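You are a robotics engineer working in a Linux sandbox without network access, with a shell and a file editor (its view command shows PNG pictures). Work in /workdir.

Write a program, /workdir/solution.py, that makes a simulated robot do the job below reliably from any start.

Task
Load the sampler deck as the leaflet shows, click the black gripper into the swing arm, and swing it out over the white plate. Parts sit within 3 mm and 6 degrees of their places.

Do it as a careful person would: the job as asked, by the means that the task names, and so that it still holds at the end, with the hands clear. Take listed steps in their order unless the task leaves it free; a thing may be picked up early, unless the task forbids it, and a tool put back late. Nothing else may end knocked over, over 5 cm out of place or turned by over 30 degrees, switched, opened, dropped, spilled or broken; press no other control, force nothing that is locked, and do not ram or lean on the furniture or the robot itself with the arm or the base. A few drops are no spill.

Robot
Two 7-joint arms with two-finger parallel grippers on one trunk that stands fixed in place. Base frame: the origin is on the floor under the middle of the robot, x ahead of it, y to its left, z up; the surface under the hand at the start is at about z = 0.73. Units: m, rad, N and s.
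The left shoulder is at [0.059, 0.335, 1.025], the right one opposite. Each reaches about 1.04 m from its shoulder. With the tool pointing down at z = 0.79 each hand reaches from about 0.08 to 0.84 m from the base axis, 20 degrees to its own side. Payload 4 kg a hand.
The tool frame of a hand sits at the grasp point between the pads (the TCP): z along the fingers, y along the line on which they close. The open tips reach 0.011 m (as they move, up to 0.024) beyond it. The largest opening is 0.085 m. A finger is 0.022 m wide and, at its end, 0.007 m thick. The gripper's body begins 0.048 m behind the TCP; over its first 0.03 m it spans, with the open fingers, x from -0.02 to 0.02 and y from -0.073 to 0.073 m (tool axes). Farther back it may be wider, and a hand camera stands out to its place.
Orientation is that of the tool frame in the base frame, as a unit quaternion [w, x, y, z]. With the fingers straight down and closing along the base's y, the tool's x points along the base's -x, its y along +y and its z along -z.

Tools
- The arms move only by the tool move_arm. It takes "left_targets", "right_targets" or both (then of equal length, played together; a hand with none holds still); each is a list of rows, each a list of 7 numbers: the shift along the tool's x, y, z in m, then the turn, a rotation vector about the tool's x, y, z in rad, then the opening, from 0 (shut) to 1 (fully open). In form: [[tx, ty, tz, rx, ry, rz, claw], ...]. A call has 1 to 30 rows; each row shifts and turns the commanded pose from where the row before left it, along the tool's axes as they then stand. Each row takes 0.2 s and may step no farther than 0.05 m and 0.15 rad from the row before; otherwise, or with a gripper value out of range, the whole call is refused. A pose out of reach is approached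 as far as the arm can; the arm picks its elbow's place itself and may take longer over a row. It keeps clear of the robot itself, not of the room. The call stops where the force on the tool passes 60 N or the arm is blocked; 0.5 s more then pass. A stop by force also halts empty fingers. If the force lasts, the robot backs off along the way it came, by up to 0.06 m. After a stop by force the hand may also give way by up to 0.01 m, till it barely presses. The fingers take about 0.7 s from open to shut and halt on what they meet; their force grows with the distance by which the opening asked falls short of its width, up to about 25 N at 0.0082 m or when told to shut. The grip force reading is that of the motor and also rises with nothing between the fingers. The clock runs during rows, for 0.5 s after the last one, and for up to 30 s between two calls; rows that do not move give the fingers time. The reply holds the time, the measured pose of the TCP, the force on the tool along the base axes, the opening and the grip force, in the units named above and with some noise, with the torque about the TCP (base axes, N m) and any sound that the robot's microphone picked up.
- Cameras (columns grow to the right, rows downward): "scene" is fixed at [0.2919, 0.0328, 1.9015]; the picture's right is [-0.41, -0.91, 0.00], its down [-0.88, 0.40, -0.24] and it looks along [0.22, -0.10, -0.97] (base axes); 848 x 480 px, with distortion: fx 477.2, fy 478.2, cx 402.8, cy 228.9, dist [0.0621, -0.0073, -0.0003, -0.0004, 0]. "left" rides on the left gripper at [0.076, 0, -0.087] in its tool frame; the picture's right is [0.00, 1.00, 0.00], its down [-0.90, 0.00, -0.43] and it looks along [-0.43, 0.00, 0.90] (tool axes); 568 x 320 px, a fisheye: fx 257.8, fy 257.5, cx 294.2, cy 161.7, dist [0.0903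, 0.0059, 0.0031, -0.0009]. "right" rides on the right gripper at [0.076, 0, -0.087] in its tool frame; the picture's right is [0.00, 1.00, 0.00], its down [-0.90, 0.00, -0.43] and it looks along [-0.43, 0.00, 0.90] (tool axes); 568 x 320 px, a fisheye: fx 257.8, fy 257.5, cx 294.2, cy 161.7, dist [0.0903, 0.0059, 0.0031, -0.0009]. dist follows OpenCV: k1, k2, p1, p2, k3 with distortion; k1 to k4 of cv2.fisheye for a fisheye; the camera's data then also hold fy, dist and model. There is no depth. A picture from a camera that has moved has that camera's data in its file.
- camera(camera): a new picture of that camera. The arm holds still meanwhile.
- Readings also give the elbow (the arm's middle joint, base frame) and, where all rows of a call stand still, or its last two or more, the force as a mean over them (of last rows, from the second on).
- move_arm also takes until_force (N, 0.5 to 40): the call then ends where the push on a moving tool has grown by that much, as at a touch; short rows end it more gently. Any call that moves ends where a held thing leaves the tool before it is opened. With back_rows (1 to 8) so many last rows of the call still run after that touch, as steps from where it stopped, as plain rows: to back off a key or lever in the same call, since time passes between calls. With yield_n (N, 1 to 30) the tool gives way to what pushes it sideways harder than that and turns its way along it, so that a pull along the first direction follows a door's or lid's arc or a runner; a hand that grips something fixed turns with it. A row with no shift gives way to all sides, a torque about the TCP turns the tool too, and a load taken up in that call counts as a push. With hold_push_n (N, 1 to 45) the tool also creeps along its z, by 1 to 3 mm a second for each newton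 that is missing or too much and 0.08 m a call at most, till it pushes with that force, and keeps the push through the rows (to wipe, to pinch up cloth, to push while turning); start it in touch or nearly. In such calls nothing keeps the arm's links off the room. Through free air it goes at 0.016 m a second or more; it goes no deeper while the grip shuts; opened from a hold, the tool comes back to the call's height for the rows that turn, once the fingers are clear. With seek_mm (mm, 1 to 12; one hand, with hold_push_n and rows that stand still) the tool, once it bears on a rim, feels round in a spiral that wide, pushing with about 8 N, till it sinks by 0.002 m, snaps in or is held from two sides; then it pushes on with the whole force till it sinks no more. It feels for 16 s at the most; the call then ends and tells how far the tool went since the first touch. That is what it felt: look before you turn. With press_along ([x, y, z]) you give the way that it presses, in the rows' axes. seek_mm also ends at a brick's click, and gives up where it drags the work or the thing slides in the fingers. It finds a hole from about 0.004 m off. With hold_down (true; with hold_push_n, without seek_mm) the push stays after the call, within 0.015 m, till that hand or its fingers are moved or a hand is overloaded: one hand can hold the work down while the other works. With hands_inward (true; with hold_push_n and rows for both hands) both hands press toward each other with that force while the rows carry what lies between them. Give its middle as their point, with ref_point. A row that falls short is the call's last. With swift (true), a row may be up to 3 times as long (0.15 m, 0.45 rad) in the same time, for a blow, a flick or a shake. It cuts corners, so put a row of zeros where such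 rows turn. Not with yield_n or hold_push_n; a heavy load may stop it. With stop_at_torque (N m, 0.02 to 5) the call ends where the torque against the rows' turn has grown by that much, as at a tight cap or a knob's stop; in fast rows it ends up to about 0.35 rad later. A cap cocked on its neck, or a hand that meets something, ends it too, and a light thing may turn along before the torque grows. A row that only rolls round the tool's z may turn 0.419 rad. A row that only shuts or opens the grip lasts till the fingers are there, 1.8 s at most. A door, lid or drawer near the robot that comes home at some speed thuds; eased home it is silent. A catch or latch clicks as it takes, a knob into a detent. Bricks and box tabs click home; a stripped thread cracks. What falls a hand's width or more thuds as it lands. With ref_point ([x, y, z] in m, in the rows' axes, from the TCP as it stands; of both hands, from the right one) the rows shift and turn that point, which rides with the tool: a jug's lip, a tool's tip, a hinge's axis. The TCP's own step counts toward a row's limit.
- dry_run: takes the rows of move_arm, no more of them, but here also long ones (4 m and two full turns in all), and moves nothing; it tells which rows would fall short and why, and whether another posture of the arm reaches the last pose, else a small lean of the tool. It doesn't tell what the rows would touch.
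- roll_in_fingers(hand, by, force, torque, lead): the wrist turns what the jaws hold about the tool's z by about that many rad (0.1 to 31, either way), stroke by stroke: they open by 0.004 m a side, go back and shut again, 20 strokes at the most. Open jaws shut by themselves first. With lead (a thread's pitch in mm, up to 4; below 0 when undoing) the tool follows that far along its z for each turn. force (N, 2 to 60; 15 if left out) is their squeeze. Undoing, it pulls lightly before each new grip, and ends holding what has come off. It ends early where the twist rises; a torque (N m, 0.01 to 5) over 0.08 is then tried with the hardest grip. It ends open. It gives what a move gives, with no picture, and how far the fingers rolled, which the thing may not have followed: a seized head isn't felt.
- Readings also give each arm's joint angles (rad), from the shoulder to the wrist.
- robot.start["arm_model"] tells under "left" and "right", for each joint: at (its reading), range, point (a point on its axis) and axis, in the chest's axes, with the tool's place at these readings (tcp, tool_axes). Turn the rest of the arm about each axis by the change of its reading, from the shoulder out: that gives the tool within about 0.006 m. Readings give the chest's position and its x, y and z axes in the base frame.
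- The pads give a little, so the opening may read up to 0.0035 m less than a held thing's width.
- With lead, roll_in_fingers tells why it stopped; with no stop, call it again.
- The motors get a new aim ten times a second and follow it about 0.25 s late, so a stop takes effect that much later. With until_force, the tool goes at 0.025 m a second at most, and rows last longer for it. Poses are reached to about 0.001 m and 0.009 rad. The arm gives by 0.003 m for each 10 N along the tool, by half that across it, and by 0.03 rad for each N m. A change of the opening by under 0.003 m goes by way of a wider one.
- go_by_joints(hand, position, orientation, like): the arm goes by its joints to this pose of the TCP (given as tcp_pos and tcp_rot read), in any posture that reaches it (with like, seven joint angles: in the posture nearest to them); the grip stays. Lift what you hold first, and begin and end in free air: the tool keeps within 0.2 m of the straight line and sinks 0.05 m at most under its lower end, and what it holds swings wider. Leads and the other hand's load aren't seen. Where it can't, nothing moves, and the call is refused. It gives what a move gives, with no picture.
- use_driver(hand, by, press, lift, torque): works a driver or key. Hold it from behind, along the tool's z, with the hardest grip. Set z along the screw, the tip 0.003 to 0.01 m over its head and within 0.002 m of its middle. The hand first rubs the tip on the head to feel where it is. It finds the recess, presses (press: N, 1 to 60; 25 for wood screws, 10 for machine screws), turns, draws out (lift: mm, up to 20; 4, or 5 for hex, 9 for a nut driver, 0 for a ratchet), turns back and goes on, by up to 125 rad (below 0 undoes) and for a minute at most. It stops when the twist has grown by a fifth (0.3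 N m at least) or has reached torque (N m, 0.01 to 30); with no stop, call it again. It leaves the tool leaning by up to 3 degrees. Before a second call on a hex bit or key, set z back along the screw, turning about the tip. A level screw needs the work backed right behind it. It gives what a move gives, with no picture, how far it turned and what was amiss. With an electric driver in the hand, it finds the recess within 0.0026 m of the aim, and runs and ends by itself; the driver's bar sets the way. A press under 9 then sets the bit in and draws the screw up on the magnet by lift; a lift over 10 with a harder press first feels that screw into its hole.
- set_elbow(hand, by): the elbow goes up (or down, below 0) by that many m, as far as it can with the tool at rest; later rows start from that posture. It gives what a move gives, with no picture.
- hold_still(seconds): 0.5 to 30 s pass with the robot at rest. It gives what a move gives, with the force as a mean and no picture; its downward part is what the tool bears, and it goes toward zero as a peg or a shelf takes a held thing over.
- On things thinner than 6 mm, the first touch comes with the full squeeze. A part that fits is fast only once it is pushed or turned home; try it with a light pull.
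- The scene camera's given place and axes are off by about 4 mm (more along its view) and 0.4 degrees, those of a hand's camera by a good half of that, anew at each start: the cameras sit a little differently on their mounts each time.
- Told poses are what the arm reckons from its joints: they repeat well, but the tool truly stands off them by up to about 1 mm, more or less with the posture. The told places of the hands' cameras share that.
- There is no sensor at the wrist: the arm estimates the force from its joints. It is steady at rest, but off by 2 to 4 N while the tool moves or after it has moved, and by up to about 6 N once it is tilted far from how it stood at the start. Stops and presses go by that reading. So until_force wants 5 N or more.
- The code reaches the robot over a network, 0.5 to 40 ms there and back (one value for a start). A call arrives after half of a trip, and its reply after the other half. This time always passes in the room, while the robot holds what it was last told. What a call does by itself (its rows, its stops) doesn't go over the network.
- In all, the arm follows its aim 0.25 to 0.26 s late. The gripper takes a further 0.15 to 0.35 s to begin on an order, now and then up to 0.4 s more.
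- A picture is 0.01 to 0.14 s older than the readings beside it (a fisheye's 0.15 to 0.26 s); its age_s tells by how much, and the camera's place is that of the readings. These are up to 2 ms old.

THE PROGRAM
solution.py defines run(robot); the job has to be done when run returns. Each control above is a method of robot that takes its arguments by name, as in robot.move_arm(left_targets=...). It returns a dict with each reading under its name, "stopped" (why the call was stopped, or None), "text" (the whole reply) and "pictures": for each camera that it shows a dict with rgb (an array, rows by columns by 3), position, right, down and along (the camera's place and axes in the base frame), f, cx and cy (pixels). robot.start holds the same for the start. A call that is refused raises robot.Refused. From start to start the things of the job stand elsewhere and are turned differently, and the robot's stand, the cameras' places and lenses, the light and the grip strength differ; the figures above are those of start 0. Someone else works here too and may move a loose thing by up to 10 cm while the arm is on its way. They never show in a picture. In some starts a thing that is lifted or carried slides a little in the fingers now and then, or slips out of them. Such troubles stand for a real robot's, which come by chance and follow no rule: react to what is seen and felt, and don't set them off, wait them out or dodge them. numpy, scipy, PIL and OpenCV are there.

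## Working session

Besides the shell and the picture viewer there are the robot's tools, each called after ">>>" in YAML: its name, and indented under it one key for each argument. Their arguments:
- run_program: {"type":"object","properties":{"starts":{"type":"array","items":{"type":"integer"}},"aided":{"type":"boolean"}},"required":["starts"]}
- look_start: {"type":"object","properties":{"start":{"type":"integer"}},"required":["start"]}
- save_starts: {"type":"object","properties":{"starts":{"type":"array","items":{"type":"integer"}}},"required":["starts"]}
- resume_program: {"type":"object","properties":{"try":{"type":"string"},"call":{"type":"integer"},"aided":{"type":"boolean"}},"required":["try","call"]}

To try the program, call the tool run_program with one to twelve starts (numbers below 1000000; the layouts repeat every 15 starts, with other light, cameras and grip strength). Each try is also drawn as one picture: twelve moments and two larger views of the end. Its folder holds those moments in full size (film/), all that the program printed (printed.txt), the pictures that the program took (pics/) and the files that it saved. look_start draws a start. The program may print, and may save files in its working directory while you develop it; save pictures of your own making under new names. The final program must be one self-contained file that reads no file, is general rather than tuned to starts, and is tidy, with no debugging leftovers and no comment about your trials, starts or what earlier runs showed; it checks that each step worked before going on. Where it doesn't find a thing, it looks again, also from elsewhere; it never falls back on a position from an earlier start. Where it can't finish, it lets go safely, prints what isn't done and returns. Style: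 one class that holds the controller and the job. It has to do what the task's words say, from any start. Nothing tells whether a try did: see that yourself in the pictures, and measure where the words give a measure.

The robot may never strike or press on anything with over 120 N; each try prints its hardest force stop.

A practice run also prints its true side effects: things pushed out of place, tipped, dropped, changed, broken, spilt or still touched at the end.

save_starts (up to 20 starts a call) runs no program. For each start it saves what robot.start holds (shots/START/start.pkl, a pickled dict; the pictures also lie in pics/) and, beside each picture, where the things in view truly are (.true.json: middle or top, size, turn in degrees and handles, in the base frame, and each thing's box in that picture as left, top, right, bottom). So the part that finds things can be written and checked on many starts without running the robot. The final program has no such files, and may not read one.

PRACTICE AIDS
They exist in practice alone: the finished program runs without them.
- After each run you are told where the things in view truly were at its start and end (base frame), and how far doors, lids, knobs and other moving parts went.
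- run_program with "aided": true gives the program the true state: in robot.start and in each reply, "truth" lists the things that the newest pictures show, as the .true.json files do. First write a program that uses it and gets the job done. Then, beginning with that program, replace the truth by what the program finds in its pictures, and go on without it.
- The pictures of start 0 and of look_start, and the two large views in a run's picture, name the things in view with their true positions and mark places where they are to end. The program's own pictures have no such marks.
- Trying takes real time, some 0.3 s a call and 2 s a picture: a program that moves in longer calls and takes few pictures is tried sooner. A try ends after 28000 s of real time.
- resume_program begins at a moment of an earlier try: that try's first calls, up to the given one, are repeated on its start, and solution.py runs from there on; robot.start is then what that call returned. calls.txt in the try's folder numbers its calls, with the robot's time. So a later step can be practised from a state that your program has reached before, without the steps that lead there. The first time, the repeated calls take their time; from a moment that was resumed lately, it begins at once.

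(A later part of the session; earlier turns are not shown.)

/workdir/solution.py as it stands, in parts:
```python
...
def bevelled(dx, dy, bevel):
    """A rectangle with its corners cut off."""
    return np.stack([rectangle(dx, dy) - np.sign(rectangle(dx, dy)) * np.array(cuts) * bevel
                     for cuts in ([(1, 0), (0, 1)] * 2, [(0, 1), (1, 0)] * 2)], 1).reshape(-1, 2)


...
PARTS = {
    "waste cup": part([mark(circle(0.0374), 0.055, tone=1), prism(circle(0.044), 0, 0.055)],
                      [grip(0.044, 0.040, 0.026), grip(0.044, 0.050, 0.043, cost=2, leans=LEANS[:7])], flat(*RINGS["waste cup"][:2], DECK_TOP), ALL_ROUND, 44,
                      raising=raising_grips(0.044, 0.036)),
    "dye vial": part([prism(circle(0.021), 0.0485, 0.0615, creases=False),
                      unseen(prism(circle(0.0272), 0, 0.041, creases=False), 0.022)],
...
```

```bash
cd /workdir && cat src/55_job.py; cat dev/dg.py dev/sub.py
```

```text
    # ------------------------------------------------------------ handling a part

    def take(self, name, plan):
        """Goes to a part, looks at it once more from close by, grips it and lifts it."""
        part, hand, pose = PARTS[name], plan.hand, self.poses[name]
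        self.park(OTHER[hand])
        self.opening[hand] = plan.take.opening
        self.travel(hand, hand_station(hand, backed(pose @ plan.take.turn @ plan.hold)))
        fit = fit_close(self.look(hand), part, pose, self.solids(name, "deck"))
        self.log("take", name, fit, pose)
        if fit.merit < FOUND:
            raise Setback("it is not where it was")
        self.poses[name] = fit.pose
        tool = fit.pose @ plan.take.turn @ plan.hold
        self.move({hand: [self.station_for(hand, backed(tool, 0.055))]}, step=0.01)
        if not self.press(hand, self.station_for(hand, tool), 0.005):
            raise Setback("the fingers met something")
        self.set_fingers(hand, 0)
        self.log("grip", name)
        if abs(self.reply[hand + "_opening"] - plan.grip.width + 0.0005) > 0.0035:
            raise Setback("the grip has the wrong width")
        view = self.look(hand)
        fit = fit_gripped(view, part, plan.grip, plan.hold, self.poses[name] @ plan.take.turn)
        self.log("held", name, fit, view.tool @ inverse(plan.hold), view.tool)
        if fit.merit < FAINT:
            raise Setback("it is not in the fingers as it should be")
        self.load = Record(name=name, part=part, hand=hand, grip=plan.grip, hold=fit.hold, first_hold=fit.hold,
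                           merit=fit.merit, may_turn=not part.round)
        del self.poses[name]
        self.lift(HOVER + (part.depth if pose[2, 3] > TABLE + 0.005 else 0.007))

    def lift(self, height):
        hand = self.load.hand
        self.move({hand: [shifted(self.station[hand], (0, 0, height))]}, step=0.012)
        self.check_grip()

    def gripping(self):
        return self.load and self.reply[self.load.hand + "_opening"] > self.load.grip.width - 0.005

    def check_grip(self):
        if not self.gripping():
            raise Setback("it slipped out of the fingers")

    def look_at_load(self):
        """Sees how the load sits in the fingers and the tool stands to the deck; returns the correction of poses."""
        load = self.load
        self.check_grip()
        view = self.look(load.hand)
        fit = follow_held(view, load)
        self.log("held", load.name, fit, view.tool @ inverse(load.hold), view.tool)
        if fit.merit < 0.35 * load.merit:
            raise Setback("it is not seen in the fingers")
        load.hold = fit.hold
        return self.register(view, placed_solids(load.part.model, fit.pose))

    def carry(self, goal, leave):
        """Brings the load over a goal and lines it up; returns the station that seats it and the way to leave it."""
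        load, hand = self.load, self.load.hand
        up = (0, 0, load.part.depth + HOVER)
        tool = goal @ leave.turn @ load.hold
        for _ in range(5):
            hover = hand_station(hand, moved(tool, up))
            if np.linalg.norm(hover - self.station[hand]) > 0.3 or np.linalg.norm((hover - self.station[hand])[:2]) > 0.02:
                self.travel(hand, hover)
            else:
                self.move({hand: [hover]}, SETTLE, 0.01)
            planned = load.hold
            correction = self.look_at_load()
            if pose_distance(planned, load.hold) > 0.006 and crowding([goal @ leave.turn @ load.hold], leave.opening,
                                                                      self.solids() + [TABLE_TOP]) == np.inf:
                leave = best_end(load.part, [goal], load.hold, load.grip.width, self.solids() + [TABLE_TOP], [hand]).get(hand)
                if not leave:
                    raise Setback("it has turned too far in the fingers")
            tool = inverse(correction) @ goal @ leave.turn @ load.hold
            change = hand_station(hand, moved(tool, up)) - self.station[hand]
            self.log("align", load.name, change, correction, Record(tool=self.tool(hand)))
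            if np.linalg.norm(change[:2]) < 0.004 and change[2] < HOVER - 0.004 and np.linalg.norm(change[3:]) < 0.03:
                return self.station_for(hand, tool), leave
        raise Setback("it does not stay still in the fingers")

    def lower(self, station, goal):
        """Lowers the load to its seat; tells whether it went in rather than stopping on a rim."""
        load, hand = self.load, self.load.hand
        sunk = np.clip((load.hold - load.first_hold)[2, 3], 0, 0.01)
        self.move({hand: [shifted(station, (0, 0, load.part.depth + 0.005))]}, 2, 0.01)
        self.press(hand, shifted(station, (0, 0, -0.001 - sunk)), 0.002)
        self.log("seat", load.name, self.station[hand] - station)
        allowed = max(0.003, load.part.depth - 0.009)
        if self.station[hand][2] - station[2] < allowed:
            return True
        self.move({hand: []}, still=SETTLE)
        correction = self.look_at_load()
        return (correction @ self.tool(hand) @ inverse(load.hold))[2, 3] - goal[2, 3] < allowed

    def click_in(self):
        """Pushes the gripper's peg home; tells whether the catch has taken, by its sound or by a light pull."""
        hand = self.load.hand
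        for force in (14, 20, 28):
            if not self.heard:
                self.move({hand: [shifted(self.station[hand], (0, 0, -0.007))]}, step=0.001, until_force=force)
                self.log("grip", "click")
        return "snap" in self.heard or not self.move({hand: [shifted(self.station[hand], (0, 0, 0.008))]}, step=0.001, until_force=7)

    def put(self, goal, leave, final):
        """Carries the load to a goal and leaves it there; after a jam it tries again a little to the side."""
        load = self.load
        for nudge in NUDGES:
            station, leave = self.carry(goal, leave)
            self.heard = ""
            if self.lower(shifted(station, 0.0012 * level_axes(self.tool(load.hand))[:, :2] @ nudge), goal):
                if not final or load.part.base != "swing arm" or self.click_in():
                    self.poses[load.name] = goal
                    self.let_go(load.hand, leave.opening)
                    return
            self.lift(max(station[2] + load.part.depth + HOVER - self.station[load.hand][2], 0))
        raise Setback("it jams")

    def put_aside(self):
        """Stands the load on a free spot of the table; failing that, lowers it where it is till it touches."""
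        load, hand = self.load, self.load.hand
        spots = [spot @ flat(0, 0, 0, yaw) for spot in free_spots(load.part, self.poses["deck"], self.solids())
                 for yaw in ([0] if load.part.round else [0, 0.7, -0.7])]
        leave = best_end(load.part, spots, load.hold, load.grip.width, self.solids() + [TABLE_TOP], [hand]).get(hand)
        with suppress(Setback):
            if leave:
                self.lift(load.part.depth)
                load.may_turn = True
                self.put(leave.pose, leave, False)
        if self.gripping():
            self.press(hand, np.r_[self.station[hand][:2], TABLE + 0.026, self.station[hand][3:]], 0.003)

    def withdraw(self, hand):
        """Leaves a hand empty and clear of the work after a setback; returns where it was."""
        if self.gripping():
            self.put_aside()
        last = self.station[hand][:3]
        self.let_go(hand, self.opening[hand] or min(max(self.reply[hand + "_opening"] + 0.012, 0.03), OPEN))
        return last

    def in_place(self, name, views):
        """Tells whether the pictures show a part on its place."""
        part, goal = PARTS[name], self.goal(name)
        others = self.solids(name, "deck", "plate cover")
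        fit = fit_resting(views, part, goal, others, 0.02)
        self.log("inspect", name, fit, goal)
        if fit.merit < FAINT or misplacement(part, fit.pose, goal) > SEATED:
            return False
        self.poses[name] = fit_pose(views, part.model, goal, (0.001, 0.001, 0, 0, 0, 0.01 * (not part.round)), (3, 1.5), others).pose
        return True

    def bring(self, name):
        """One go at bringing a part to its place, or to a spot on the way; tells whether it is on its place."""
        part = PARTS[name]
        plan = plan_transfer(part, self.poses[name], self.goal(name), self.poses["deck"], self.solids(name), self.handicap)
        if not plan.hand:
            raise Unfinished(f"the {name} can't be gripped where it is")
        self.log("plan", name, plan)
        try:
            self.take(name, plan)
            self.put(plan.leave.pose, plan.leave, plan.final)
            if not plan.final:
                return False
            view = self.look(plan.hand)
            self.register(view, placed_solids(part.model, self.goal(name)))
            if self.in_place(name, [view]):
                return True
            last = self.goal(name)[:3, 3]
        except Setback as setback:
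            self.log("note", name, "SETBACK", setback)
            last = self.withdraw(plan.hand)
            last = self.poses[name][:3, 3] if name in self.poses else last
        self.find_again(name, last)
        if misplacement(part, self.poses[name], self.goal(name)) > SEATED:
            return False
        self.poses[name] = facing(part, self.poses[name], self.goal(name))
        return part.base != "swing arm" or "snap" in self.heard

    def install(self, name):
        self.handicap = {hand: 0.0 for hand in SIDE}
        if not any(self.bring(name) for _ in range(7)):
            raise Unfinished(f"the {name} would not go to its place")
        self.seated.append(name)

    # ------------------------------------------------------------ the steps

    def misplaced_parts(self):
        """Looks the deck over; returns the seated parts that are not on their places."""
        views = self.look_around(self.on_deck((-0.01, -0.02, 0.04)))
        self.find_swing_arm(views)
        for view in views:
            self.register(view)
        good = [name for name in self.seated if self.in_place(name, views)]
        good += [PARTS[name].base for name in good]
        return [name for name in self.seated if name not in good]

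    def load_deck(self):
        for name in PARTS:
            if PARTS[name].base == "swing arm":
                self.put_right()
            self.install(name)

    def put_right(self):
        for name in self.misplaced_parts():
            self.seated.remove(name)
            self.find_again(name, self.goal(name)[:3, 3])
            if misplacement(PARTS[name], self.poses[name], self.goal(name)) > SEATED:
                self.install(name)
            else:
                self.poses[name] = facing(PARTS[name], self.poses[name], self.goal(name))
                self.seated.append(name)

    def swing_left(self):
        """The angle by which the swing arm has yet to turn to stand over the plate."""
        return wrap(heading(self.poses["deck"]) + np.pi - heading(self.poses["swing arm"]))

    def swing(self):
        """Takes the swing arm by its beam and leads it round to its stop."""
        arm, angle = self.poses["swing arm"], self.swing_left()
        carried = scene([(MODELS[name], self.poses[name]) for name in ("swing arm", "black gripper")]).solids
        plan = plan_swing(arm, angle - 0.015, self.solids("swing arm", "black gripper"), carried, self.handicap)
        if plan.cost == np.inf:
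            raise Unfinished("the swing arm can't be gripped")
        hand = plan.hand
        self.log("note", "swing", plan.cost, hand)
        try:
            self.park(OTHER[hand])
            self.opening[hand] = BEAM_OPENING
            self.travel(hand, hand_station(hand, backed(plan.poses[0])))
            back = inverse(self.register(self.look(hand)))
            stations = [hand_station(hand, back @ pose) for pose in plan.poses]
            if not self.press(hand, stations[0], 0.005):
                raise Setback("the fingers met something")
            self.set_fingers(hand, 0)
            self.log("grip", "swing")
            if abs(self.reply[hand + "_opening"] - BEAM_GRIPS[0].width) < 0.004:
                self.move({hand: stations[1:]}, 2, until_force=25)
                self.log("grip", "swing")
                self.poses["swing arm"] = self.tool(hand) @ inverse(back @ plan.poses[0]) @ arm
                self.poses["black gripper"] = self.goal("black gripper")
        except Setback as setback:
            self.log("note", "swing", "SETBACK", setback)
        self.let_go(hand, BEAM_OPENING)

    def swing_out(self):
        """Swings the arm over the plate and looks everything over."""
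        for _ in range(3):
            self.swing()
            misplaced = self.misplaced_parts()
            self.log("note", "swing left", np.degrees(self.swing_left()))
            if misplaced:
                self.seated = [name for name in self.seated if name not in misplaced]
                raise Unfinished("parts have left their places")
            if abs(self.swing_left()) < 0.02:
                return
        raise Unfinished("the swing arm would not go over the plate")

    def finish(self):
        """Lets go of what is still held and takes both hands clear."""
        with suppress(Setback, self.robot.Refused):
            if self.load:
                self.withdraw(self.load.hand)
        for hand in SIDE if "deck" in self.poses else ():
            with suppress(Setback, self.robot.Refused):
                self.park(hand)

    def run(self):
        try:
            self.find_all()
            self.load_deck()
            self.swing_out()
            print("The deck is loaded and the gripper is swung out over the plate.")
        except (Unfinished, Setback, self.robot.Refused) as trouble:
            left = [name for name in PARTS if name not in self.seated]
            if "swing arm" not in self.poses or abs(self.swing_left()) >= 0.02:
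                left.append("swinging the arm out")
            print(f"Stopped: {trouble}. Not done: {', '.join(left)}.")
        self.finish()

    def log(self, *a):
        pass


def run(robot):
    DeckLoader(robot).run()
"""digest of run logs: dg.py RUNPREFIX..."""
import sys,glob,re
for pre in sys.argv[1:]:
  for d in sorted(glob.glob(f'/workdir/runs/{pre}*')):
    try: L=open(d+'/log.txt').read().split('\n')
    except OSError: continue
    print('##',d.split('/')[-1]); cur=''; nh=0; out=[]; shown=None
    def show(l):
        global shown
        if shown!=cur: print('  ',cur[:110]); shown=cur
        print('     ',l[:170])
    for l in L:
        if '=====' in l: cur=l; nh=0; 
        m=re.search(r'cost ([\d.]+)',l)
        if m and float(m.group(1))>5: show('COSTLY')
        if any(w in l for w in('SETBACK','STOP','astray','Traceback','Error','reach','File "')): show(l); continue
        if 'HEARD' in l and not ('snap' in l or 'click' in l): show(l); continue
        m=re.search(r'found ([\d.]+)',l)
        if m and float(m.group(1))<0.4: show(l); continue
        m=re.search(r'seat \[[-\d.]+, [-\d.]+, ([-\d.]+)',l)
        if m and abs(float(m.group(1)))>2.5: show(l); continue
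        m=re.search(r'\] (take|held|inspect).*? v\d+ \[([-\d., ]+)\] \[([-\d., ]+)\] agr [\d.]+ m ([\d.]+)',l)
        if m:
            t=[abs(float(x)) for x in m.group(2).split(',')]; r=[abs(float(x)) for x in m.group(3).split(',')]
            tr=re.search(r'TRUE-est \[([-\d, ]+)\] tilt (\d+)',l)
            bad=tr and (max(abs(int(x)) for x in tr.group(1).split(','))>2 or int(tr.group(2))>3)
            if max(t)>2.6 or max(r)>2.5 or float(m.group(4))<(0.33 if m.group(1)!='held' else 0.27) or bad: show(l)
        if 'swing left' in l: print('  ',l[:60])
def sub(f,a,b):
    s=open(f).read(); assert s.count(a)==1,(f,a,s.count(a)); open(f,'w').write(s.replace(a,b))
def between(f,a,b,new):
    s=open(f).read(); i=s.index(a); j=s.index(b,i); open(f,'w').write(s[:i]+new+s[j:])
```

>>> run_program:
  starts: [40,41,45,46,47,48]
  aided: true

```text
start 40: the program ran to its end; ended at 431 s after 240 calls; force stops 0; side effects: none; picture: runs/018_start40/film.png
truly, at the start (base frame, m): tip rack middle [0.5, 0.181, 0.757], turned 40.0 degrees; tube block middle [0.407, -0.03, 0.745], turned -2.0 degrees; blue trough middle [0.752, 0.263, 0.751], turned 89.0 degrees; orange trough middle [0.603, 0.102, 0.751], turned -178.0 degrees; assay plate middle [0.752, -0.493, 0.739], turned -105.0 degrees; plate cover middle [0.901, -0.475, 0.741], turned 10.0 degrees; dye vial middle [0.52, -0.49, 0.761], turned -151.0 degrees; waste cup middle [0.689, -0.391, 0.757], turned -14.0 degrees; red cryo tube middle [0.479, -0.063, 0.762], turned -52.0 degrees; yellow cryo tube middle [0.965, 0.161, 0.762], turned -171.0 degrees; green cryo tube middle [0.717, 0.203, 0.762], turned -75.0 degrees; purple cryo tube middle [0.759, 0.154, 0.762], turned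 122.0 degrees; plate gripper middle [0.47, -0.143, 0.782], turned 105.0 degrees; blue fitting middle [0.461, 0.418, 0.736], turned 0.0 degrees; white fitting middle [0.387, 0.418, 0.736], turned 0.0 degrees; yellow fitting middle [0.424, 0.43, 0.736], turned 0.0 degrees
truly, at the end (base frame, m): tip rack middle [0.645, -0.025, 0.769], turned 90.0 degrees; tube block middle [0.645, -0.094, 0.757], turned 90.0 degrees; blue trough middle [0.645, -0.15, 0.763], turned 90.0 degrees; orange trough middle [0.645, -0.202, 0.763], turned 90.0 degrees; assay plate middle [0.645, -0.275, 0.751], turned -90.0 degrees; plate cover middle [0.645, -0.274, 0.763], turned 90.0 degrees; dye vial middle [0.747, -0.119, 0.773], turned -47.0 degrees; waste cup middle [0.747, -0.036, 0.77], turned 46.0 degrees; red cryo tube middle [0.604, -0.094, 0.778], turned -127.0 degrees; yellow cryo tube middle [0.631, -0.094, 0.778], turned -141.0 degrees; green cryo tube middle [0.658, -0.094, 0.778], turned -106.0 degrees; purple cryo tube middle [0.685, -0.095, 0.778], turned 62.0 degrees; plate gripper middle [0.755, -0.37, 0.832], turned 90.0 degrees; yellow fitting middle [0.424, 0.43, 0.736], turned 0.0 degrees; white fitting middle [0.387, 0.418, 0.736], turned 0.0 degrees; red fitting middle [0.35, 0.43, 0.736], turned 0.0 degrees
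truly, parts that move: swing arm turns from 0 (shut) to 90 (open) degrees: 0 at the start, 0 to 0.1 on the way, 0 at the end
Stopped: the swing arm can't be gripped. Not done: swinging the arm out.

start 41: the program ran to its end; ended at 179 s after 91 calls; force stops 0; side effects: none; picture: runs/018_start41/film.png
truly, at the start (base frame, m): tip rack middle [0.623, 0.186, 0.757], turned -41.0 degrees; tube block middle [0.491, 0.152, 0.745], turned -87.0 degrees; blue trough middle [0.291, -0.05, 0.751], turned 1.0 degrees; orange trough middle [0.551, 0.321, 0.751], turned -99.0 degrees; assay plate middle [0.393, -0.173, 0.739], turned -6.0 degrees; plate cover middle [0.567, -0.372, 0.741], turned -96.0 degrees; dye vial middle [0.871, -0.453, 0.761], turned -68.0 degrees; waste cup middle [0.746, -0.532, 0.757], turned 160.0 degrees; red cryo tube middle [0.813, 0.17, 0.762], turned 152.0 degrees; yellow cryo tube middle [0.708, -0.101, 0.762], turned -106.0 degrees; green cryo tube middle [0.806, 0.248, 0.762], turned -3.0 degrees; purple cryo tube middle [0.714, -0.051, 0.762], turned -123.0 degrees; plate gripper middle [0.646, -0.46, 0.782], turned -94.0 degrees; swing arm middle [0.655, -0.25, 0.849], turned to 0.0 degrees (shut 0.0, open 90.0); roller middle [0.495, -0.551, 0.742], turned -90.0 degrees; roller middle [0.495, -0.593, 0.742], turned -90.0 degrees
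truly, at the end (base frame, m): tip rack middle [0.623, 0.186, 0.757], turned -41.0 degrees; tube block middle [0.545, -0.044, 0.757], turned -90.0 degrees; blue trough middle [0.218, -0.102, 0.751], turned 0.0 degrees; orange trough middle [0.551, 0.321, 0.751], turned -99.0 degrees; assay plate middle [0.393, -0.173, 0.739], turned -6.0 degrees; plate cover middle [0.567, -0.372, 0.741], turned -96.0 degrees; dye vial middle [0.647, -0.069, 0.773], turned -8.0 degrees; waste cup middle [0.648, 0.015, 0.77], turned -140.0 degrees; red cryo tube middle [0.813, 0.17, 0.762], turned 152.0 degrees; yellow cryo tube middle [0.708, -0.101, 0.762], turned -106.0 degrees; green cryo tube middle [0.806, 0.248, 0.762], turned -3.0 degrees; purple cryo tube middle [0.714, -0.051, 0.762], turned -123.0 degrees; plate gripper middle [0.646, -0.46, 0.782], turned -94.0 degrees; green fitting middle [0.398, 0.48, 0.736], turned 0.0 degrees; yellow fitting middle [0.324, 0.48, 0.736], turned 0.0 degrees; white fitting middle [0.287, 0.468, 0.736], turned 0.0 degrees
truly, parts that move: swing arm turns from 0 (shut) to 90 (open) degrees: 0 at the start, 0 to 0 on the way, 0 at the end
Stopped: the blue trough can't be gripped where it is. Not done: blue trough, orange trough, tip rack, purple tube, green tube, yellow tube, red tube, assay plate, plate cover, black gripper, swinging the arm out.

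start 45: the program ran to its end; ended at 498 s after 283 calls; force stops 0; side effects: none; picture: runs/018_start45/film.png
truly, at the start (base frame, m): tip rack middle [0.479, 0.197, 0.757], turned 39.0 degrees; tube block middle [0.406, -0.037, 0.745], turned -43.0 degrees; blue trough middle [0.559, 0.398, 0.751], turned -135.0 degrees; orange trough middle [0.64, 0.257, 0.751], turned -64.0 degrees; assay plate middle [0.498, -0.441, 0.739], turned -98.0 degrees; plate cover middle [0.68, -0.322, 0.741], turned -118.0 degrees; dye vial middle [0.72, -0.433, 0.761], turned 23.0 degrees; waste cup middle [0.927, -0.39, 0.757], turned 35.0 degrees; red cryo tube middle [0.885, 0.189, 0.762], turned 45.0 degrees; yellow cryo tube middle [0.837, 0.199, 0.762], turned 163.0 degrees; green cryo tube middle [0.629, 0.152, 0.762], turned -175.0 degrees; purple cryo tube middle [0.669, 0.18, 0.762], turned 117.0 degrees; plate gripper middle [0.463, -0.205, 0.782], turned 50.0 degrees; swing arm middle [0.705, -0.2, 0.849], turned to 0.0 degrees (shut 0.0, open 90.0); cryo tube stand middle [0.79, 0.225, 0.742], turned -90.0 degrees
truly, at the end (base frame, m): tip rack middle [0.595, 0.075, 0.769], turned 90.0 degrees; tube block middle [0.595, 0.006, 0.757], turned 90.0 degrees; blue trough middle [0.595, -0.05, 0.763], turned 90.0 degrees; orange trough middle [0.595, -0.102, 0.763], turned -90.0 degrees; assay plate middle [0.595, -0.175, 0.751], turned -90.0 degrees; plate cover middle [0.681, -0.322, 0.741], turned -118.0 degrees; dye vial middle [0.697, -0.02, 0.773], turned -7.0 degrees; waste cup middle [0.697, 0.065, 0.77], turned -106.0 degrees; red cryo tube middle [0.555, 0.007, 0.778], turned 60.0 degrees; yellow cryo tube middle [0.582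, 0.006, 0.778], turned 177.0 degrees; green cryo tube middle [0.609, 0.006, 0.778], turned -70.0 degrees; purple cryo tube middle [0.636, 0.006, 0.778], turned -3.0 degrees; plate gripper middle [0.463, -0.205, 0.782], turned 50.0 degrees; blue fitting middle [0.411, 0.518, 0.736], turned 0.0 degrees; yellow fitting middle [0.374, 0.53, 0.736], turned 0.0 degrees; green fitting middle [0.448, 0.53, 0.736], turned 0.0 degrees
truly, parts that move: swing arm turns from 0 (shut) to 90 (open) degrees: 0 at the start, 0 to 0 on the way, 0 at the end
Stopped: the plate cover can't be gripped where it is. Not done: plate cover, black gripper, swinging the arm out.

start 46: the program ran to its end; ended at 363 s after 187 calls; force stops 0; side effects: none; picture: runs/018_start46/film.png
truly, at the start (base frame, m): tip rack middle [0.568, 0.345, 0.757], turned -164.0 degrees; tube block middle [0.638, 0.2, 0.745], turned 90.0 degrees; blue trough middle [0.66, 0.336, 0.751], turned -174.0 degrees; orange trough middle [0.391, 0.046, 0.751], turned 6.0 degrees; assay plate middle [0.667, -0.288, 0.739], turned -89.0 degrees; plate cover middle [0.428, -0.356, 0.741], turned 142.0 degrees; dye vial middle [0.445, -0.114, 0.761], turned 0.0 degrees; waste cup middle [0.786, -0.314, 0.757], turned -100.0 degrees; red cryo tube middle [0.732, 0.382, 0.762], turned 159.0 degrees; yellow cryo tube middle [0.829, 0.224, 0.762], turned -14.0 degrees; green cryo tube middle [0.716, -0.073, 0.762], turned 163.0 degrees; purple cryo tube middle [0.716, 0.092, 0.762], turned -14.0 degrees; plate gripper middle [0.349, -0.14, 0.782], turned -140.0 degrees; cryo tube stand middle [0.74, 0.275, 0.742], turned -90.0 degrees; swing arm middle [0.655, -0.15, 0.849], turned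 to 0.0 degrees (shut 0.0, open 90.0); green fitting middle [0.398, 0.58, 0.736], turned 0.0 degrees
truly, at the end (base frame, m): tip rack middle [0.545, 0.125, 0.769], turned -90.0 degrees; tube block middle [0.545, 0.056, 0.757], turned 90.0 degrees; blue trough middle [0.545, 0.0, 0.763], turned -90.0 degrees; orange trough middle [0.545, -0.052, 0.763], turned 90.0 degrees; assay plate middle [0.545, -0.125, 0.751], turned -90.0 degrees; plate cover middle [0.428, -0.356, 0.741], turned 142.0 degrees; dye vial middle [0.647, 0.03, 0.773], turned 105.0 degrees; waste cup middle [0.647, 0.115, 0.77], turned -56.0 degrees; red cryo tube middle [0.504, 0.056, 0.778], turned 159.0 degrees; yellow cryo tube middle [0.531, 0.055, 0.778], turned 31.0 degrees; green cryo tube middle [0.558, 0.056, 0.778], turned 163.0 degrees; purple cryo tube middle [0.586, 0.056, 0.778], turned -105.0 degrees; plate gripper middle [0.349, -0.14, 0.782], turned -140.0 degrees; green fitting middle [0.398, 0.58, 0.736], turned 0.0 degrees; roller middle [0.495, -0.535, 0.742], turned -90.0 degrees; roller middle [0.495, -0.493, 0.742], turned -90.0 degrees
truly, parts that move: swing arm turns from 0 (shut) to 90 (open) degrees: 0 at the start, 0 to 0 on the way, 0 at the end
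Stopped: the plate cover can't be gripped where it is. Not done: plate cover, black gripper, swinging the arm out.

start 47: the program ran to its end; ended at 565 s after 297 calls; force stops 0; side effects: none; picture: runs/018_start47/film.png
truly, at the start (base frame, m): tip rack middle [0.372, -0.025, 0.757], turned -58.0 degrees; tube block middle [0.45, 0.284, 0.745], turned -14.0 degrees; blue trough middle [0.624, 0.201, 0.751], turned 94.0 degrees; orange trough middle [0.359, 0.107, 0.751], turned 99.0 degrees; assay plate middle [0.569, -0.402, 0.739], turned -155.0 degrees; plate cover middle [0.718, -0.366, 0.741], turned 117.0 degrees; dye vial middle [0.601, -0.27, 0.761], turned -124.0 degrees; waste cup middle [0.878, -0.356, 0.757], turned -150.0 degrees; red cryo tube middle [0.619, 0.264, 0.762], turned -170.0 degrees; yellow cryo tube middle [0.669, 0.288, 0.762], turned 115.0 degrees; green cryo tube middle [0.797, 0.356, 0.762], turned -89.0 degrees; purple cryo tube middle [0.447, 0.149, 0.762], turned 66.0 degrees; plate gripper middle [0.468, -0.243, 0.782], turned -142.0 degrees; swing arm middle [0.655, -0.2, 0.849], turned to 0.0 degrees (shut 0.0, open 90.0); cryo tube stand middle [0.74, 0.225, 0.742], turned -90.0 degrees
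truly, at the end (base frame, m): tip rack middle [0.545, 0.075, 0.769], turned 90.0 degrees; tube block middle [0.545, 0.006, 0.757], turned 90.0 degrees; blue trough middle [0.545, -0.05, 0.763], turned -90.0 degrees; orange trough middle [0.545, -0.101, 0.763], turned 90.0 degrees; assay plate middle [0.545, -0.175, 0.751], turned -90.0 degrees; plate cover middle [0.545, -0.174, 0.763], turned 90.0 degrees; dye vial middle [0.647, -0.02, 0.773], turned -109.0 degrees; waste cup middle [0.647, 0.065, 0.77], turned 165.0 degrees; red cryo tube middle [0.506, 0.006, 0.778], turned -169.0 degrees; yellow cryo tube middle [0.532, 0.006, 0.778], turned 70.0 degrees; green cryo tube middle [0.559, 0.006, 0.778], turned -89.0 degrees; purple cryo tube middle [0.586, 0.007, 0.778], turned 96.0 degrees; plate gripper middle [0.698, -0.257, 0.76], turned -61.0 degrees; green fitting middle [0.398, 0.53, 0.736], turned 0.0 degrees; blue fitting middle [0.361, 0.518, 0.736], turned 0.0 degrees; roller middle [0.495, -0.543, 0.742], turned -90.0 degrees
truly, parts that move: swing arm turns from 0 (shut) to 90 (open) degrees: 0 at the start, 0 to 0 on the way, 0 at the end
Stopped: the black gripper can't be gripped where it is. Not done: black gripper, swinging the arm out.

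start 48: the program ran to its end; ended at 358 s after 186 calls; force stops 0; side effects: none; picture: runs/018_start48/film.png
truly, at the start (base frame, m): tip rack middle [0.593, 0.283, 0.757], turned 85.0 degrees; tube block middle [0.65, 0.162, 0.745], turned 85.0 degrees; blue trough middle [0.429, 0.201, 0.751], turned 178.0 degrees; orange trough middle [0.699, 0.284, 0.751], turned -148.0 degrees; assay plate middle [0.632, -0.296, 0.739], turned -106.0 degrees; plate cover middle [0.822, -0.362, 0.741], turned -64.0 degrees; dye vial middle [0.645, -0.416, 0.761], turned -13.0 degrees; waste cup middle [0.836, -0.457, 0.757], turned 95.0 degrees; red cryo tube middle [0.457, 0.34, 0.762], turned 52.0 degrees; yellow cryo tube middle [0.93, 0.173, 0.762], turned -180.0 degrees; green cryo tube middle [0.435, 0.094, 0.762], turned 50.0 degrees; purple cryo tube middle [0.51, 0.319, 0.762], turned 100.0 degrees; plate gripper middle [0.428, -0.053, 0.782], turned -101.0 degrees; swing arm middle [0.705, -0.2, 0.849], turned to 0.0 degrees (shut 0.0, open 90.0)
truly, at the end (base frame, m): tip rack middle [0.595, 0.075, 0.769], turned 90.0 degrees; tube block middle [0.595, 0.006, 0.757], turned 90.0 degrees; blue trough middle [0.595, -0.049, 0.763], turned 90.0 degrees; orange trough middle [0.595, -0.102, 0.763], turned 90.0 degrees; assay plate middle [0.632, -0.296, 0.739], turned -106.0 degrees; plate cover middle [0.822, -0.362, 0.741], turned -64.0 degrees; dye vial middle [0.698, -0.02, 0.773], turned 32.0 degrees; waste cup middle [0.697, 0.065, 0.77], turned 138.0 degrees; red cryo tube middle [0.457, 0.34, 0.762], turned 52.0 degrees; yellow cryo tube middle [0.426, -0.18, 0.762], turned -112.0 degrees; green cryo tube middle [0.609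, 0.007, 0.778], turned 171.0 degrees; purple cryo tube middle [0.636, 0.007, 0.778], turned 55.0 degrees; plate gripper middle [0.434, 0.032, 0.777], turned -34.0 degrees; roller middle [0.545, -0.543, 0.742], turned -90.0 degrees; roller middle [0.545, -0.585, 0.742], turned -90.0 degrees; roller middle [0.545, -0.501, 0.742], turned -90.0 degrees
truly, parts that move: swing arm turns from 0 (shut) to 90 (open) degrees: 0 at the start, 0 to 0 on the way, 0 at the end
Stopped: the way was barred. Not done: yellow tube, red tube, assay plate, plate cover, black gripper, swinging the arm out.
```

```bash
cd /workdir && python dev/dg.py 018 | cut -c1-170 | head -120
```

```text
## 018_start40
   [172 321s] ===== assay plate right w 0.054 turn 0 lean 10 cost 2.4 [70.0, 70.0]
      [184 340s] seat [-0.4, 0.3, 4.5, -0.3, 8.0, -1.2] F[0.6, 0.2, 2.8] op0.0539 g33.4
      [192 348s] seat [-0.8, -0.3, 5.4, -2.1, 4.2, -5.8] F[-1.4, 0.0, 3.0] op0.0539 g34.1
   [223 397s] ===== black gripper right w 0.034 turn 90 lean 10 cost 3.3 [50.0, 50.0]
      [235 421s] seat [0.4, -0.2, 3.3, -2.7, 0.7, -4.2] F[-0.7, -2.4, 3.6] op0.0341 g33.8
## 018_start41
   [71 139s] ===== blue trough right w 0.028 turn 0 lean 0 cost 1.9 [44.0, 37.0]
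      [74 147s] take  v29 [0.0, 0.0, 0.0] [0.0, 0.0, 0.0] agr 0.00 m 0.00 n150 TRUE-est [-74, -53, -1] tilt 0
      [74 147s] note blue trough SETBACK it is not where it was
      [82 160s] astray blue trough m 0.61 [217.5, -102.4, 730.0] up 1.00 TRUE-est [1, 0, -1] tilt 0
   [82 160s] ===== blue trough left w 0.028 turn 0 lean 0 cost 1.9 [44.0, 37.0]
      [82 160s] note blue trough SETBACK the way was barred
      [91 179s] astray blue trough m 0.65 [217.2, -102.7, 772.6] up -1.00 TRUE-est [1, 1, 0] tilt 0
## 018_start45
   [25 30s] ===== waste cup right w 0.044 turn 0 lean 38 cost 1.8 [60.0, 60.0]
      [35 79s] held  v19 [-7.9, 0.1, 9.6] [0.0, -0.0, 0.0] agr 0.73 m 0.72 n36 TRUE-est [0, 0, -2] tilt 6
      [37 81s] held  v20 [-0.2, -0.0, 0.1] [-0.0, 0.0, -0.0] agr 0.82 m 0.82 n36 TRUE-est [0, 0, -2] tilt 6
      [40 86s] seat [0.6, -0.1, 6.1, -2.4, 0.1, -1.1] F[1.1, 1.0, 3.2] op0.0425 g41.2
      [42 88s] held  v21 [-0.2, -0.0, -0.0] [-0.0, 0.0, -0.0] agr 0.84 m 0.84 n36 TRUE-est [0, 0, -2] tilt 6
      [45 90s] held  v22 [-0.1, 0.0, -0.1] [0.0, 0.0, 0.0] agr 0.83 m 0.83 n36 TRUE-est [1, 0, -2] tilt 6
      [48 95s] seat [0.5, -0.1, 5.5, 0.3, 3.8, 4.0] F[0.7, 0.7, 4.1] op0.0425 g40.7
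      [50 97s] held  v23 [-0.2, -0.0, 0.0] [-0.0, 0.0, -0.0] agr 0.81 m 0.80 n37 TRUE-est [0, 0, -2] tilt 6
      [53 99s] held  v24 [0.2, 0.0, 0.2] [0.0, -0.0, 0.0] agr 0.82 m 0.81 n36 TRUE-est [1, 0, -2] tilt 6
      [56 104s] seat [0.3, -0.1, 6.1, 2.2, 2.5, -1.2] F[-0.6, 0.3, 3.8] op0.0425 g40.9
      [58 106s] held  v25 [-0.1, 0.0, -0.1] [0.0, 0.0, 0.0] agr 0.83 m 0.82 n37 TRUE-est [0, -1, -3] tilt 6
      [61 108s] held  v26 [-0.1, 0.1, 0.0] [0.0, 0.0, 0.0] agr 0.83 m 0.82 n37 TRUE-est [0, 0, -2] tilt 6
      [64 114s] seat [0.6, 0.9, 5.9, 0.2, 6.5, 9.4] F[2.2, 2.6, 2.7] op0.0425 g40.7
      [66 115s] held  v27 [-0.2, -0.3, -0.1] [-0.0, 0.0, -0.0] agr 0.82 m 0.81 n37 TRUE-est [1, 0, -2] tilt 6
      [69 118s] held  v28 [0.1, -0.0, -0.0] [-0.0, -0.0, -0.0] agr 0.84 m 0.83 n36 TRUE-est [0, 0, -3] tilt 7
      [72 123s] seat [-0.1, 0.3, 5.7, -6.3, 2.7, -2.2] F[0.2, -1.2, 5.0] op0.0425 g40.6
      [74 124s] held  v29 [0.1, 0.2, 0.0] [0.0, -0.0, 0.0] agr 0.81 m 0.81 n37 TRUE-est [1, 0, -2] tilt 6
      [77 127s] held  v30 [0.1, -0.2, -0.0] [-0.0, -0.0, -0.0] agr 0.83 m 0.82 n36 TRUE-est [0, -1, -2] tilt 6
      [80 132s] seat [0.6, 0.3, 4.7, -4.1, -1.7, -3.6] F[0.1, -0.8, 3.8] op0.0425 g41.5
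      [82 134s] held  v31 [0.1, 0.0, 0.1] [0.0, -0.0, 0.0] agr 0.80 m 0.79 n36 TRUE-est [0, 0, -2] tilt 6
      [85 136s] held  v32 [-0.2, 0.1, -0.1] [0.0, 0.0, 0.0] agr 0.82 m 0.81 n37 TRUE-est [1, 0, -2] tilt 6
      [88 141s] seat [0.0, -0.1, 6.3, -4.1, 3.8, -0.3] F[0.3, 0.6, 3.7] op0.0425 g41.3
      [90 142s] held  v33 [0.0, -0.0, 0.0] [-0.0, -0.0, -0.0] agr 0.83 m 0.82 n36 TRUE-est [0, 0, -2] tilt 6
      [91 144s] note waste cup SETBACK it jams
      [94 148s] held  v34 [-0.2, 0.1, -0.1] [0.0, 0.0, 0.0] agr 0.70 m 0.69 n36 TRUE-est [0, 0, -2] tilt 6
      [108 178s] astray waste cup m 0.88 [511.7, 299.0, 730.0] up 1.00 TRUE-est [0, 0, 1] tilt 0
   [166 284s] ===== orange trough left w 0.028 turn 0 lean 10 cost 2.2 [44.0, 37.0]
      [176 302s] held  v56 [-0.6, 0.2, 3.9] [0.0, 0.0, -0.1] agr 0.77 m 0.75 n108 TRUE-est [0, -1, 1] tilt 0
   [268 464s] ===== plate cover right w 0.032 turn 90 lean -10 cost 3.9 [48.0, 48.0]
      [274 477s] held  v83 [-0.1, 0.2, -0.5] [-0.0, 0.3, -0.0] agr 0.19 m 0.19 n99 TRUE-est [0, 0, 0] tilt 0
      [274 477s] note plate cover SETBACK it is not in the fingers as it should be
      [282 494s] astray plate cover m 0.60 [647.6, -463.4, 755.7] up 0.12 TRUE-est [33, 152, -16] tilt 0
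## 018_start46
   
      [25 30s] note plate cover found 0.37
   [111 199s] ===== purple tube left w 0.018 turn 0 lean 10 cost 1.3 [34.0, 34.0]
      [120 215s] held  v43 [-0.1, 0.1, -0.1] [0.0, -0.0, 0.0] agr 0.52 m 0.52 n44 TRUE-est [-3, 0, 1] tilt 1
## 018_start47
   [143 280s] ===== yellow tube left w 0.018 turn 0 lean 0 cost 1.3 [34.0, 34.0]
      [157 306s] inspect yellow tu v52 [0.9, -0.2, 1.3] [-0.3, 0.2, 0.0] agr 0.68 m 0.52 n50 TRUE-est [-1, -1, -3] tilt 0
   [206 397s] ===== black gripper right w 0.034 turn 0 lean 0 cost 0.8 [50.0, 50.0]
      [218 422s] seat [-0.8, -0.3, 5.4, -2.3, 6.8, 2.5] F[-3.8, -2.6, 7.3] op0.0339 g21.5
      [225 432s] held  v71 [2.4, 0.1, 0.1] [0.0, -14.8, 0.0] agr 0.36 m 0.36 n123 TRUE-est [3, 0, -8] tilt 14
      [227 435s] held  v72 [-0.2, -0.0, -0.1] [0.1, -0.0, 0.0] agr 0.34 m 0.34 n122 TRUE-est [3, 0, -8] tilt 0
      [230 440s] seat [0.0, 0.4, 4.0, -4.3, 0.6, 7.4] F[-4.8, -0.9, 5.0] op0.0339 g21.6
      [237 451s] held  v73 [0.3, 0.0, 14.9] [0.0, -26.8, -0.0] agr 0.27 m 0.27 n67 TRUE-est [18, 0, -26] tilt 36
      [239 455s] held  v74 [-0.3, 0.1, -0.3] [0.0, 0.0, -0.0] agr 0.38 m 0.38 n87 TRUE-est [18, 0, -26] tilt 9
      [242 462s] seat [0.5, -3.3, -5.6, -4.3, -1.6, -9.5] F[-1.1, -7.6, 4.2] op0.0339 g21.6
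      [247 470s]     HEARD thud
      [249 474s] inspect black gri v75 [1.0, 2.5, 0.3] [-0.1, -0.3, 0.5] agr 0.13 m 0.13 n171 TRUE-est [42, 10, -71] tilt 105
      [255 486s] astray black gripper m 0.24 [615.6, -11.5, 846.0] up -1.00 TRUE-est [75, -259, -34] tilt 105
      [274 506s] astray black gripper m 0.27 [560.0, -112.9, 776.8] up 0.00 TRUE-est [86, -158, -17] tilt 105
      [294 542s] astray black gripper m 0.49 [735.5, -222.7, 773.0] up -0.21 TRUE-est [1, 2, -1] tilt 105
## 018_start48
   [54 106s] ===== tube block left w 0.034 turn 0 lean 10 cost 1.5 [50.0, 50.0]
      [66 126s] seat [-0.3, 0.0, 3.3, -5.2, 4.1, -0.9] F[-1.3, 0.3, 4.0] op0.034 g38.4
   [71 133s] ===== blue trough right w 0.028 turn 0 lean 0 cost 1.9 [44.0, 37.0]
      [73 137s]     HEARD thud
   [101 191s] ===== tip rack left w 0.05 turn 0 lean 0 cost 1.7 [66.0, 59.0]
      [110 203s]     STOP stopped in row 8 (left hand): the held thing left the tool; the commanded pose is now the measured one
      [110 205s] note tip rack SETBACK the way was barred
      [118 219s] astray tip rack m 0.63 [588.7, 229.8, 730.0] up 1.00 TRUE-est [0, 0, 0] tilt 0
   [162 303s] ===== yellow tube left w 0.018 turn 0 lean 54 cost 6.0 [34.0, 34.0]
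      COSTLY
      [171 326s] held  v57 [0.0, 0.1, -0.0] [-0.0, -0.0, -0.0] agr 0.34 m 0.30 n34 TRUE-est [19, -1, -12] tilt 0
      [174 330s] seat [0.5, -0.2, 37.8, -7.5, -3.6, -13.4] F[0.2, 0.1, 1.0] op0.0161 g39.1
      [176 332s] held  v58 [-0.0, -0.0, -0.0] [0.0, 0.0, 0.0] agr 0.20 m 0.16 n35 TRUE-est [28, 0, -20] tilt 4
      [176 332s] note yellow tube SETBACK it is not seen in the fingers
      [180 342s] held  v59 [-4.9, -0.0, 1.9] [0.0, 7.7, 0.0] agr 0.34 m 0.24 n34 TRUE-est [28, -1, -25] tilt 3
      [184 353s]     move_arm ['left hand out of reach, approached as far as the arm can: row 3 (row 3: the arm would meet the other arm; short by 0.012 m and 0.0 rad)']
      [185 354s]     move_arm ['left hand out of reach, approached as far as the arm can: row 1 (row 1: the arm would meet the other arm; short by 0.033 m and 0.0 rad)']
      [186 356s]     move_arm ['left hand out of reach, approached as far as the arm can: row 1 (row 1: the arm would meet the other arm; short by 0.025 m and 0.0 rad)']
```

```bash
cd /workdir && python - <<'E'
import numpy as np, solution as S
np.set_printoptions(precision=4,suppress=True,linewidth=150)
print(S.bevelled(0.099,0.0276,0.002))
for n in ('blue trough','plate cover'):
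    for s in S.PARTS[n].model.solids: print(n); print(s.planes)
E
diff <(sed -n '/planning/,/the job$/p' dev/sol_017.py) <(sed -n '/planning/,/the job$/p' solution.py) | head -60
```

```text
[[ 0.0475 -0.0138]
 [ 0.0495 -0.0118]
 [ 0.0495  0.0118]
 [ 0.0475  0.0138]
 [-0.0475  0.0138]
 [-0.0495  0.0118]
 [-0.0495 -0.0118]
 [-0.0475 -0.0138]]
blue trough
[[ 0.7071 -0.7071  0.     -0.0433]
 [ 1.      0.      0.     -0.0495]
 [ 0.7071  0.7071 -0.     -0.0433]
 [ 0.      1.     -0.     -0.0138]
 [-0.7071  0.7071  0.     -0.0433]
 [-1.      0.      0.     -0.0495]
 [-0.7071 -0.7071  0.     -0.0433]
 [ 0.     -1.      0.     -0.0138]
 [ 0.      0.      1.     -0.0426]
 [-0.     -0.     -1.      0.001 ]]
plate cover
[[ 1.      0.      0.     -0.0153]
 [ 0.      1.     -0.     -0.0036]
 [-1.      0.      0.     -0.0153]
 [ 0.     -1.      0.     -0.0036]
 [ 0.      0.      1.     -0.0208]
 [-0.     -0.     -1.      0.0085]]
plate cover
[[ 0.7071 -0.7071  0.     -0.0599]
 [ 1.      0.      0.     -0.0567]
 [ 0.7071  0.7071 -0.     -0.0599]
 [ 0.      1.     -0.     -0.0297]
 [-0.7071  0.7071  0.     -0.0599]
 [-1.      0.      0.     -0.0567]
 [-0.7071 -0.7071  0.     -0.0599]
 [ 0.     -1.      0.     -0.0297]
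 [ 0.      0.      1.     -0.0085]
 [-0.     -0.     -1.      0.0006]]
87,89c87,89
<     """A transfer straight to the goal or, where that is awkward, to a spot from which it goes better."""
<     room = solids + [TABLE_TOP]
<     best = best_transfer(part, part.grips, start, goal, room, handicap)
---
>     """A transfer straight to the goal or, where that is awkward or the part lies on its side, to a free spot first."""
>     room, upright = solids + [TABLE_TOP], start[2, 2] > 0.7
>     best = best_transfer(part, part.grips if upright else [], start, goal, room, handicap)
97c97
<                 first = best_transfer(part, part.grips if start[2, 2] > 0.7 else part.raising, start, pose, room, handicap)
---
>                 first = best_transfer(part, part.grips if upright else part.raising, start, pose, room, handicap)
```

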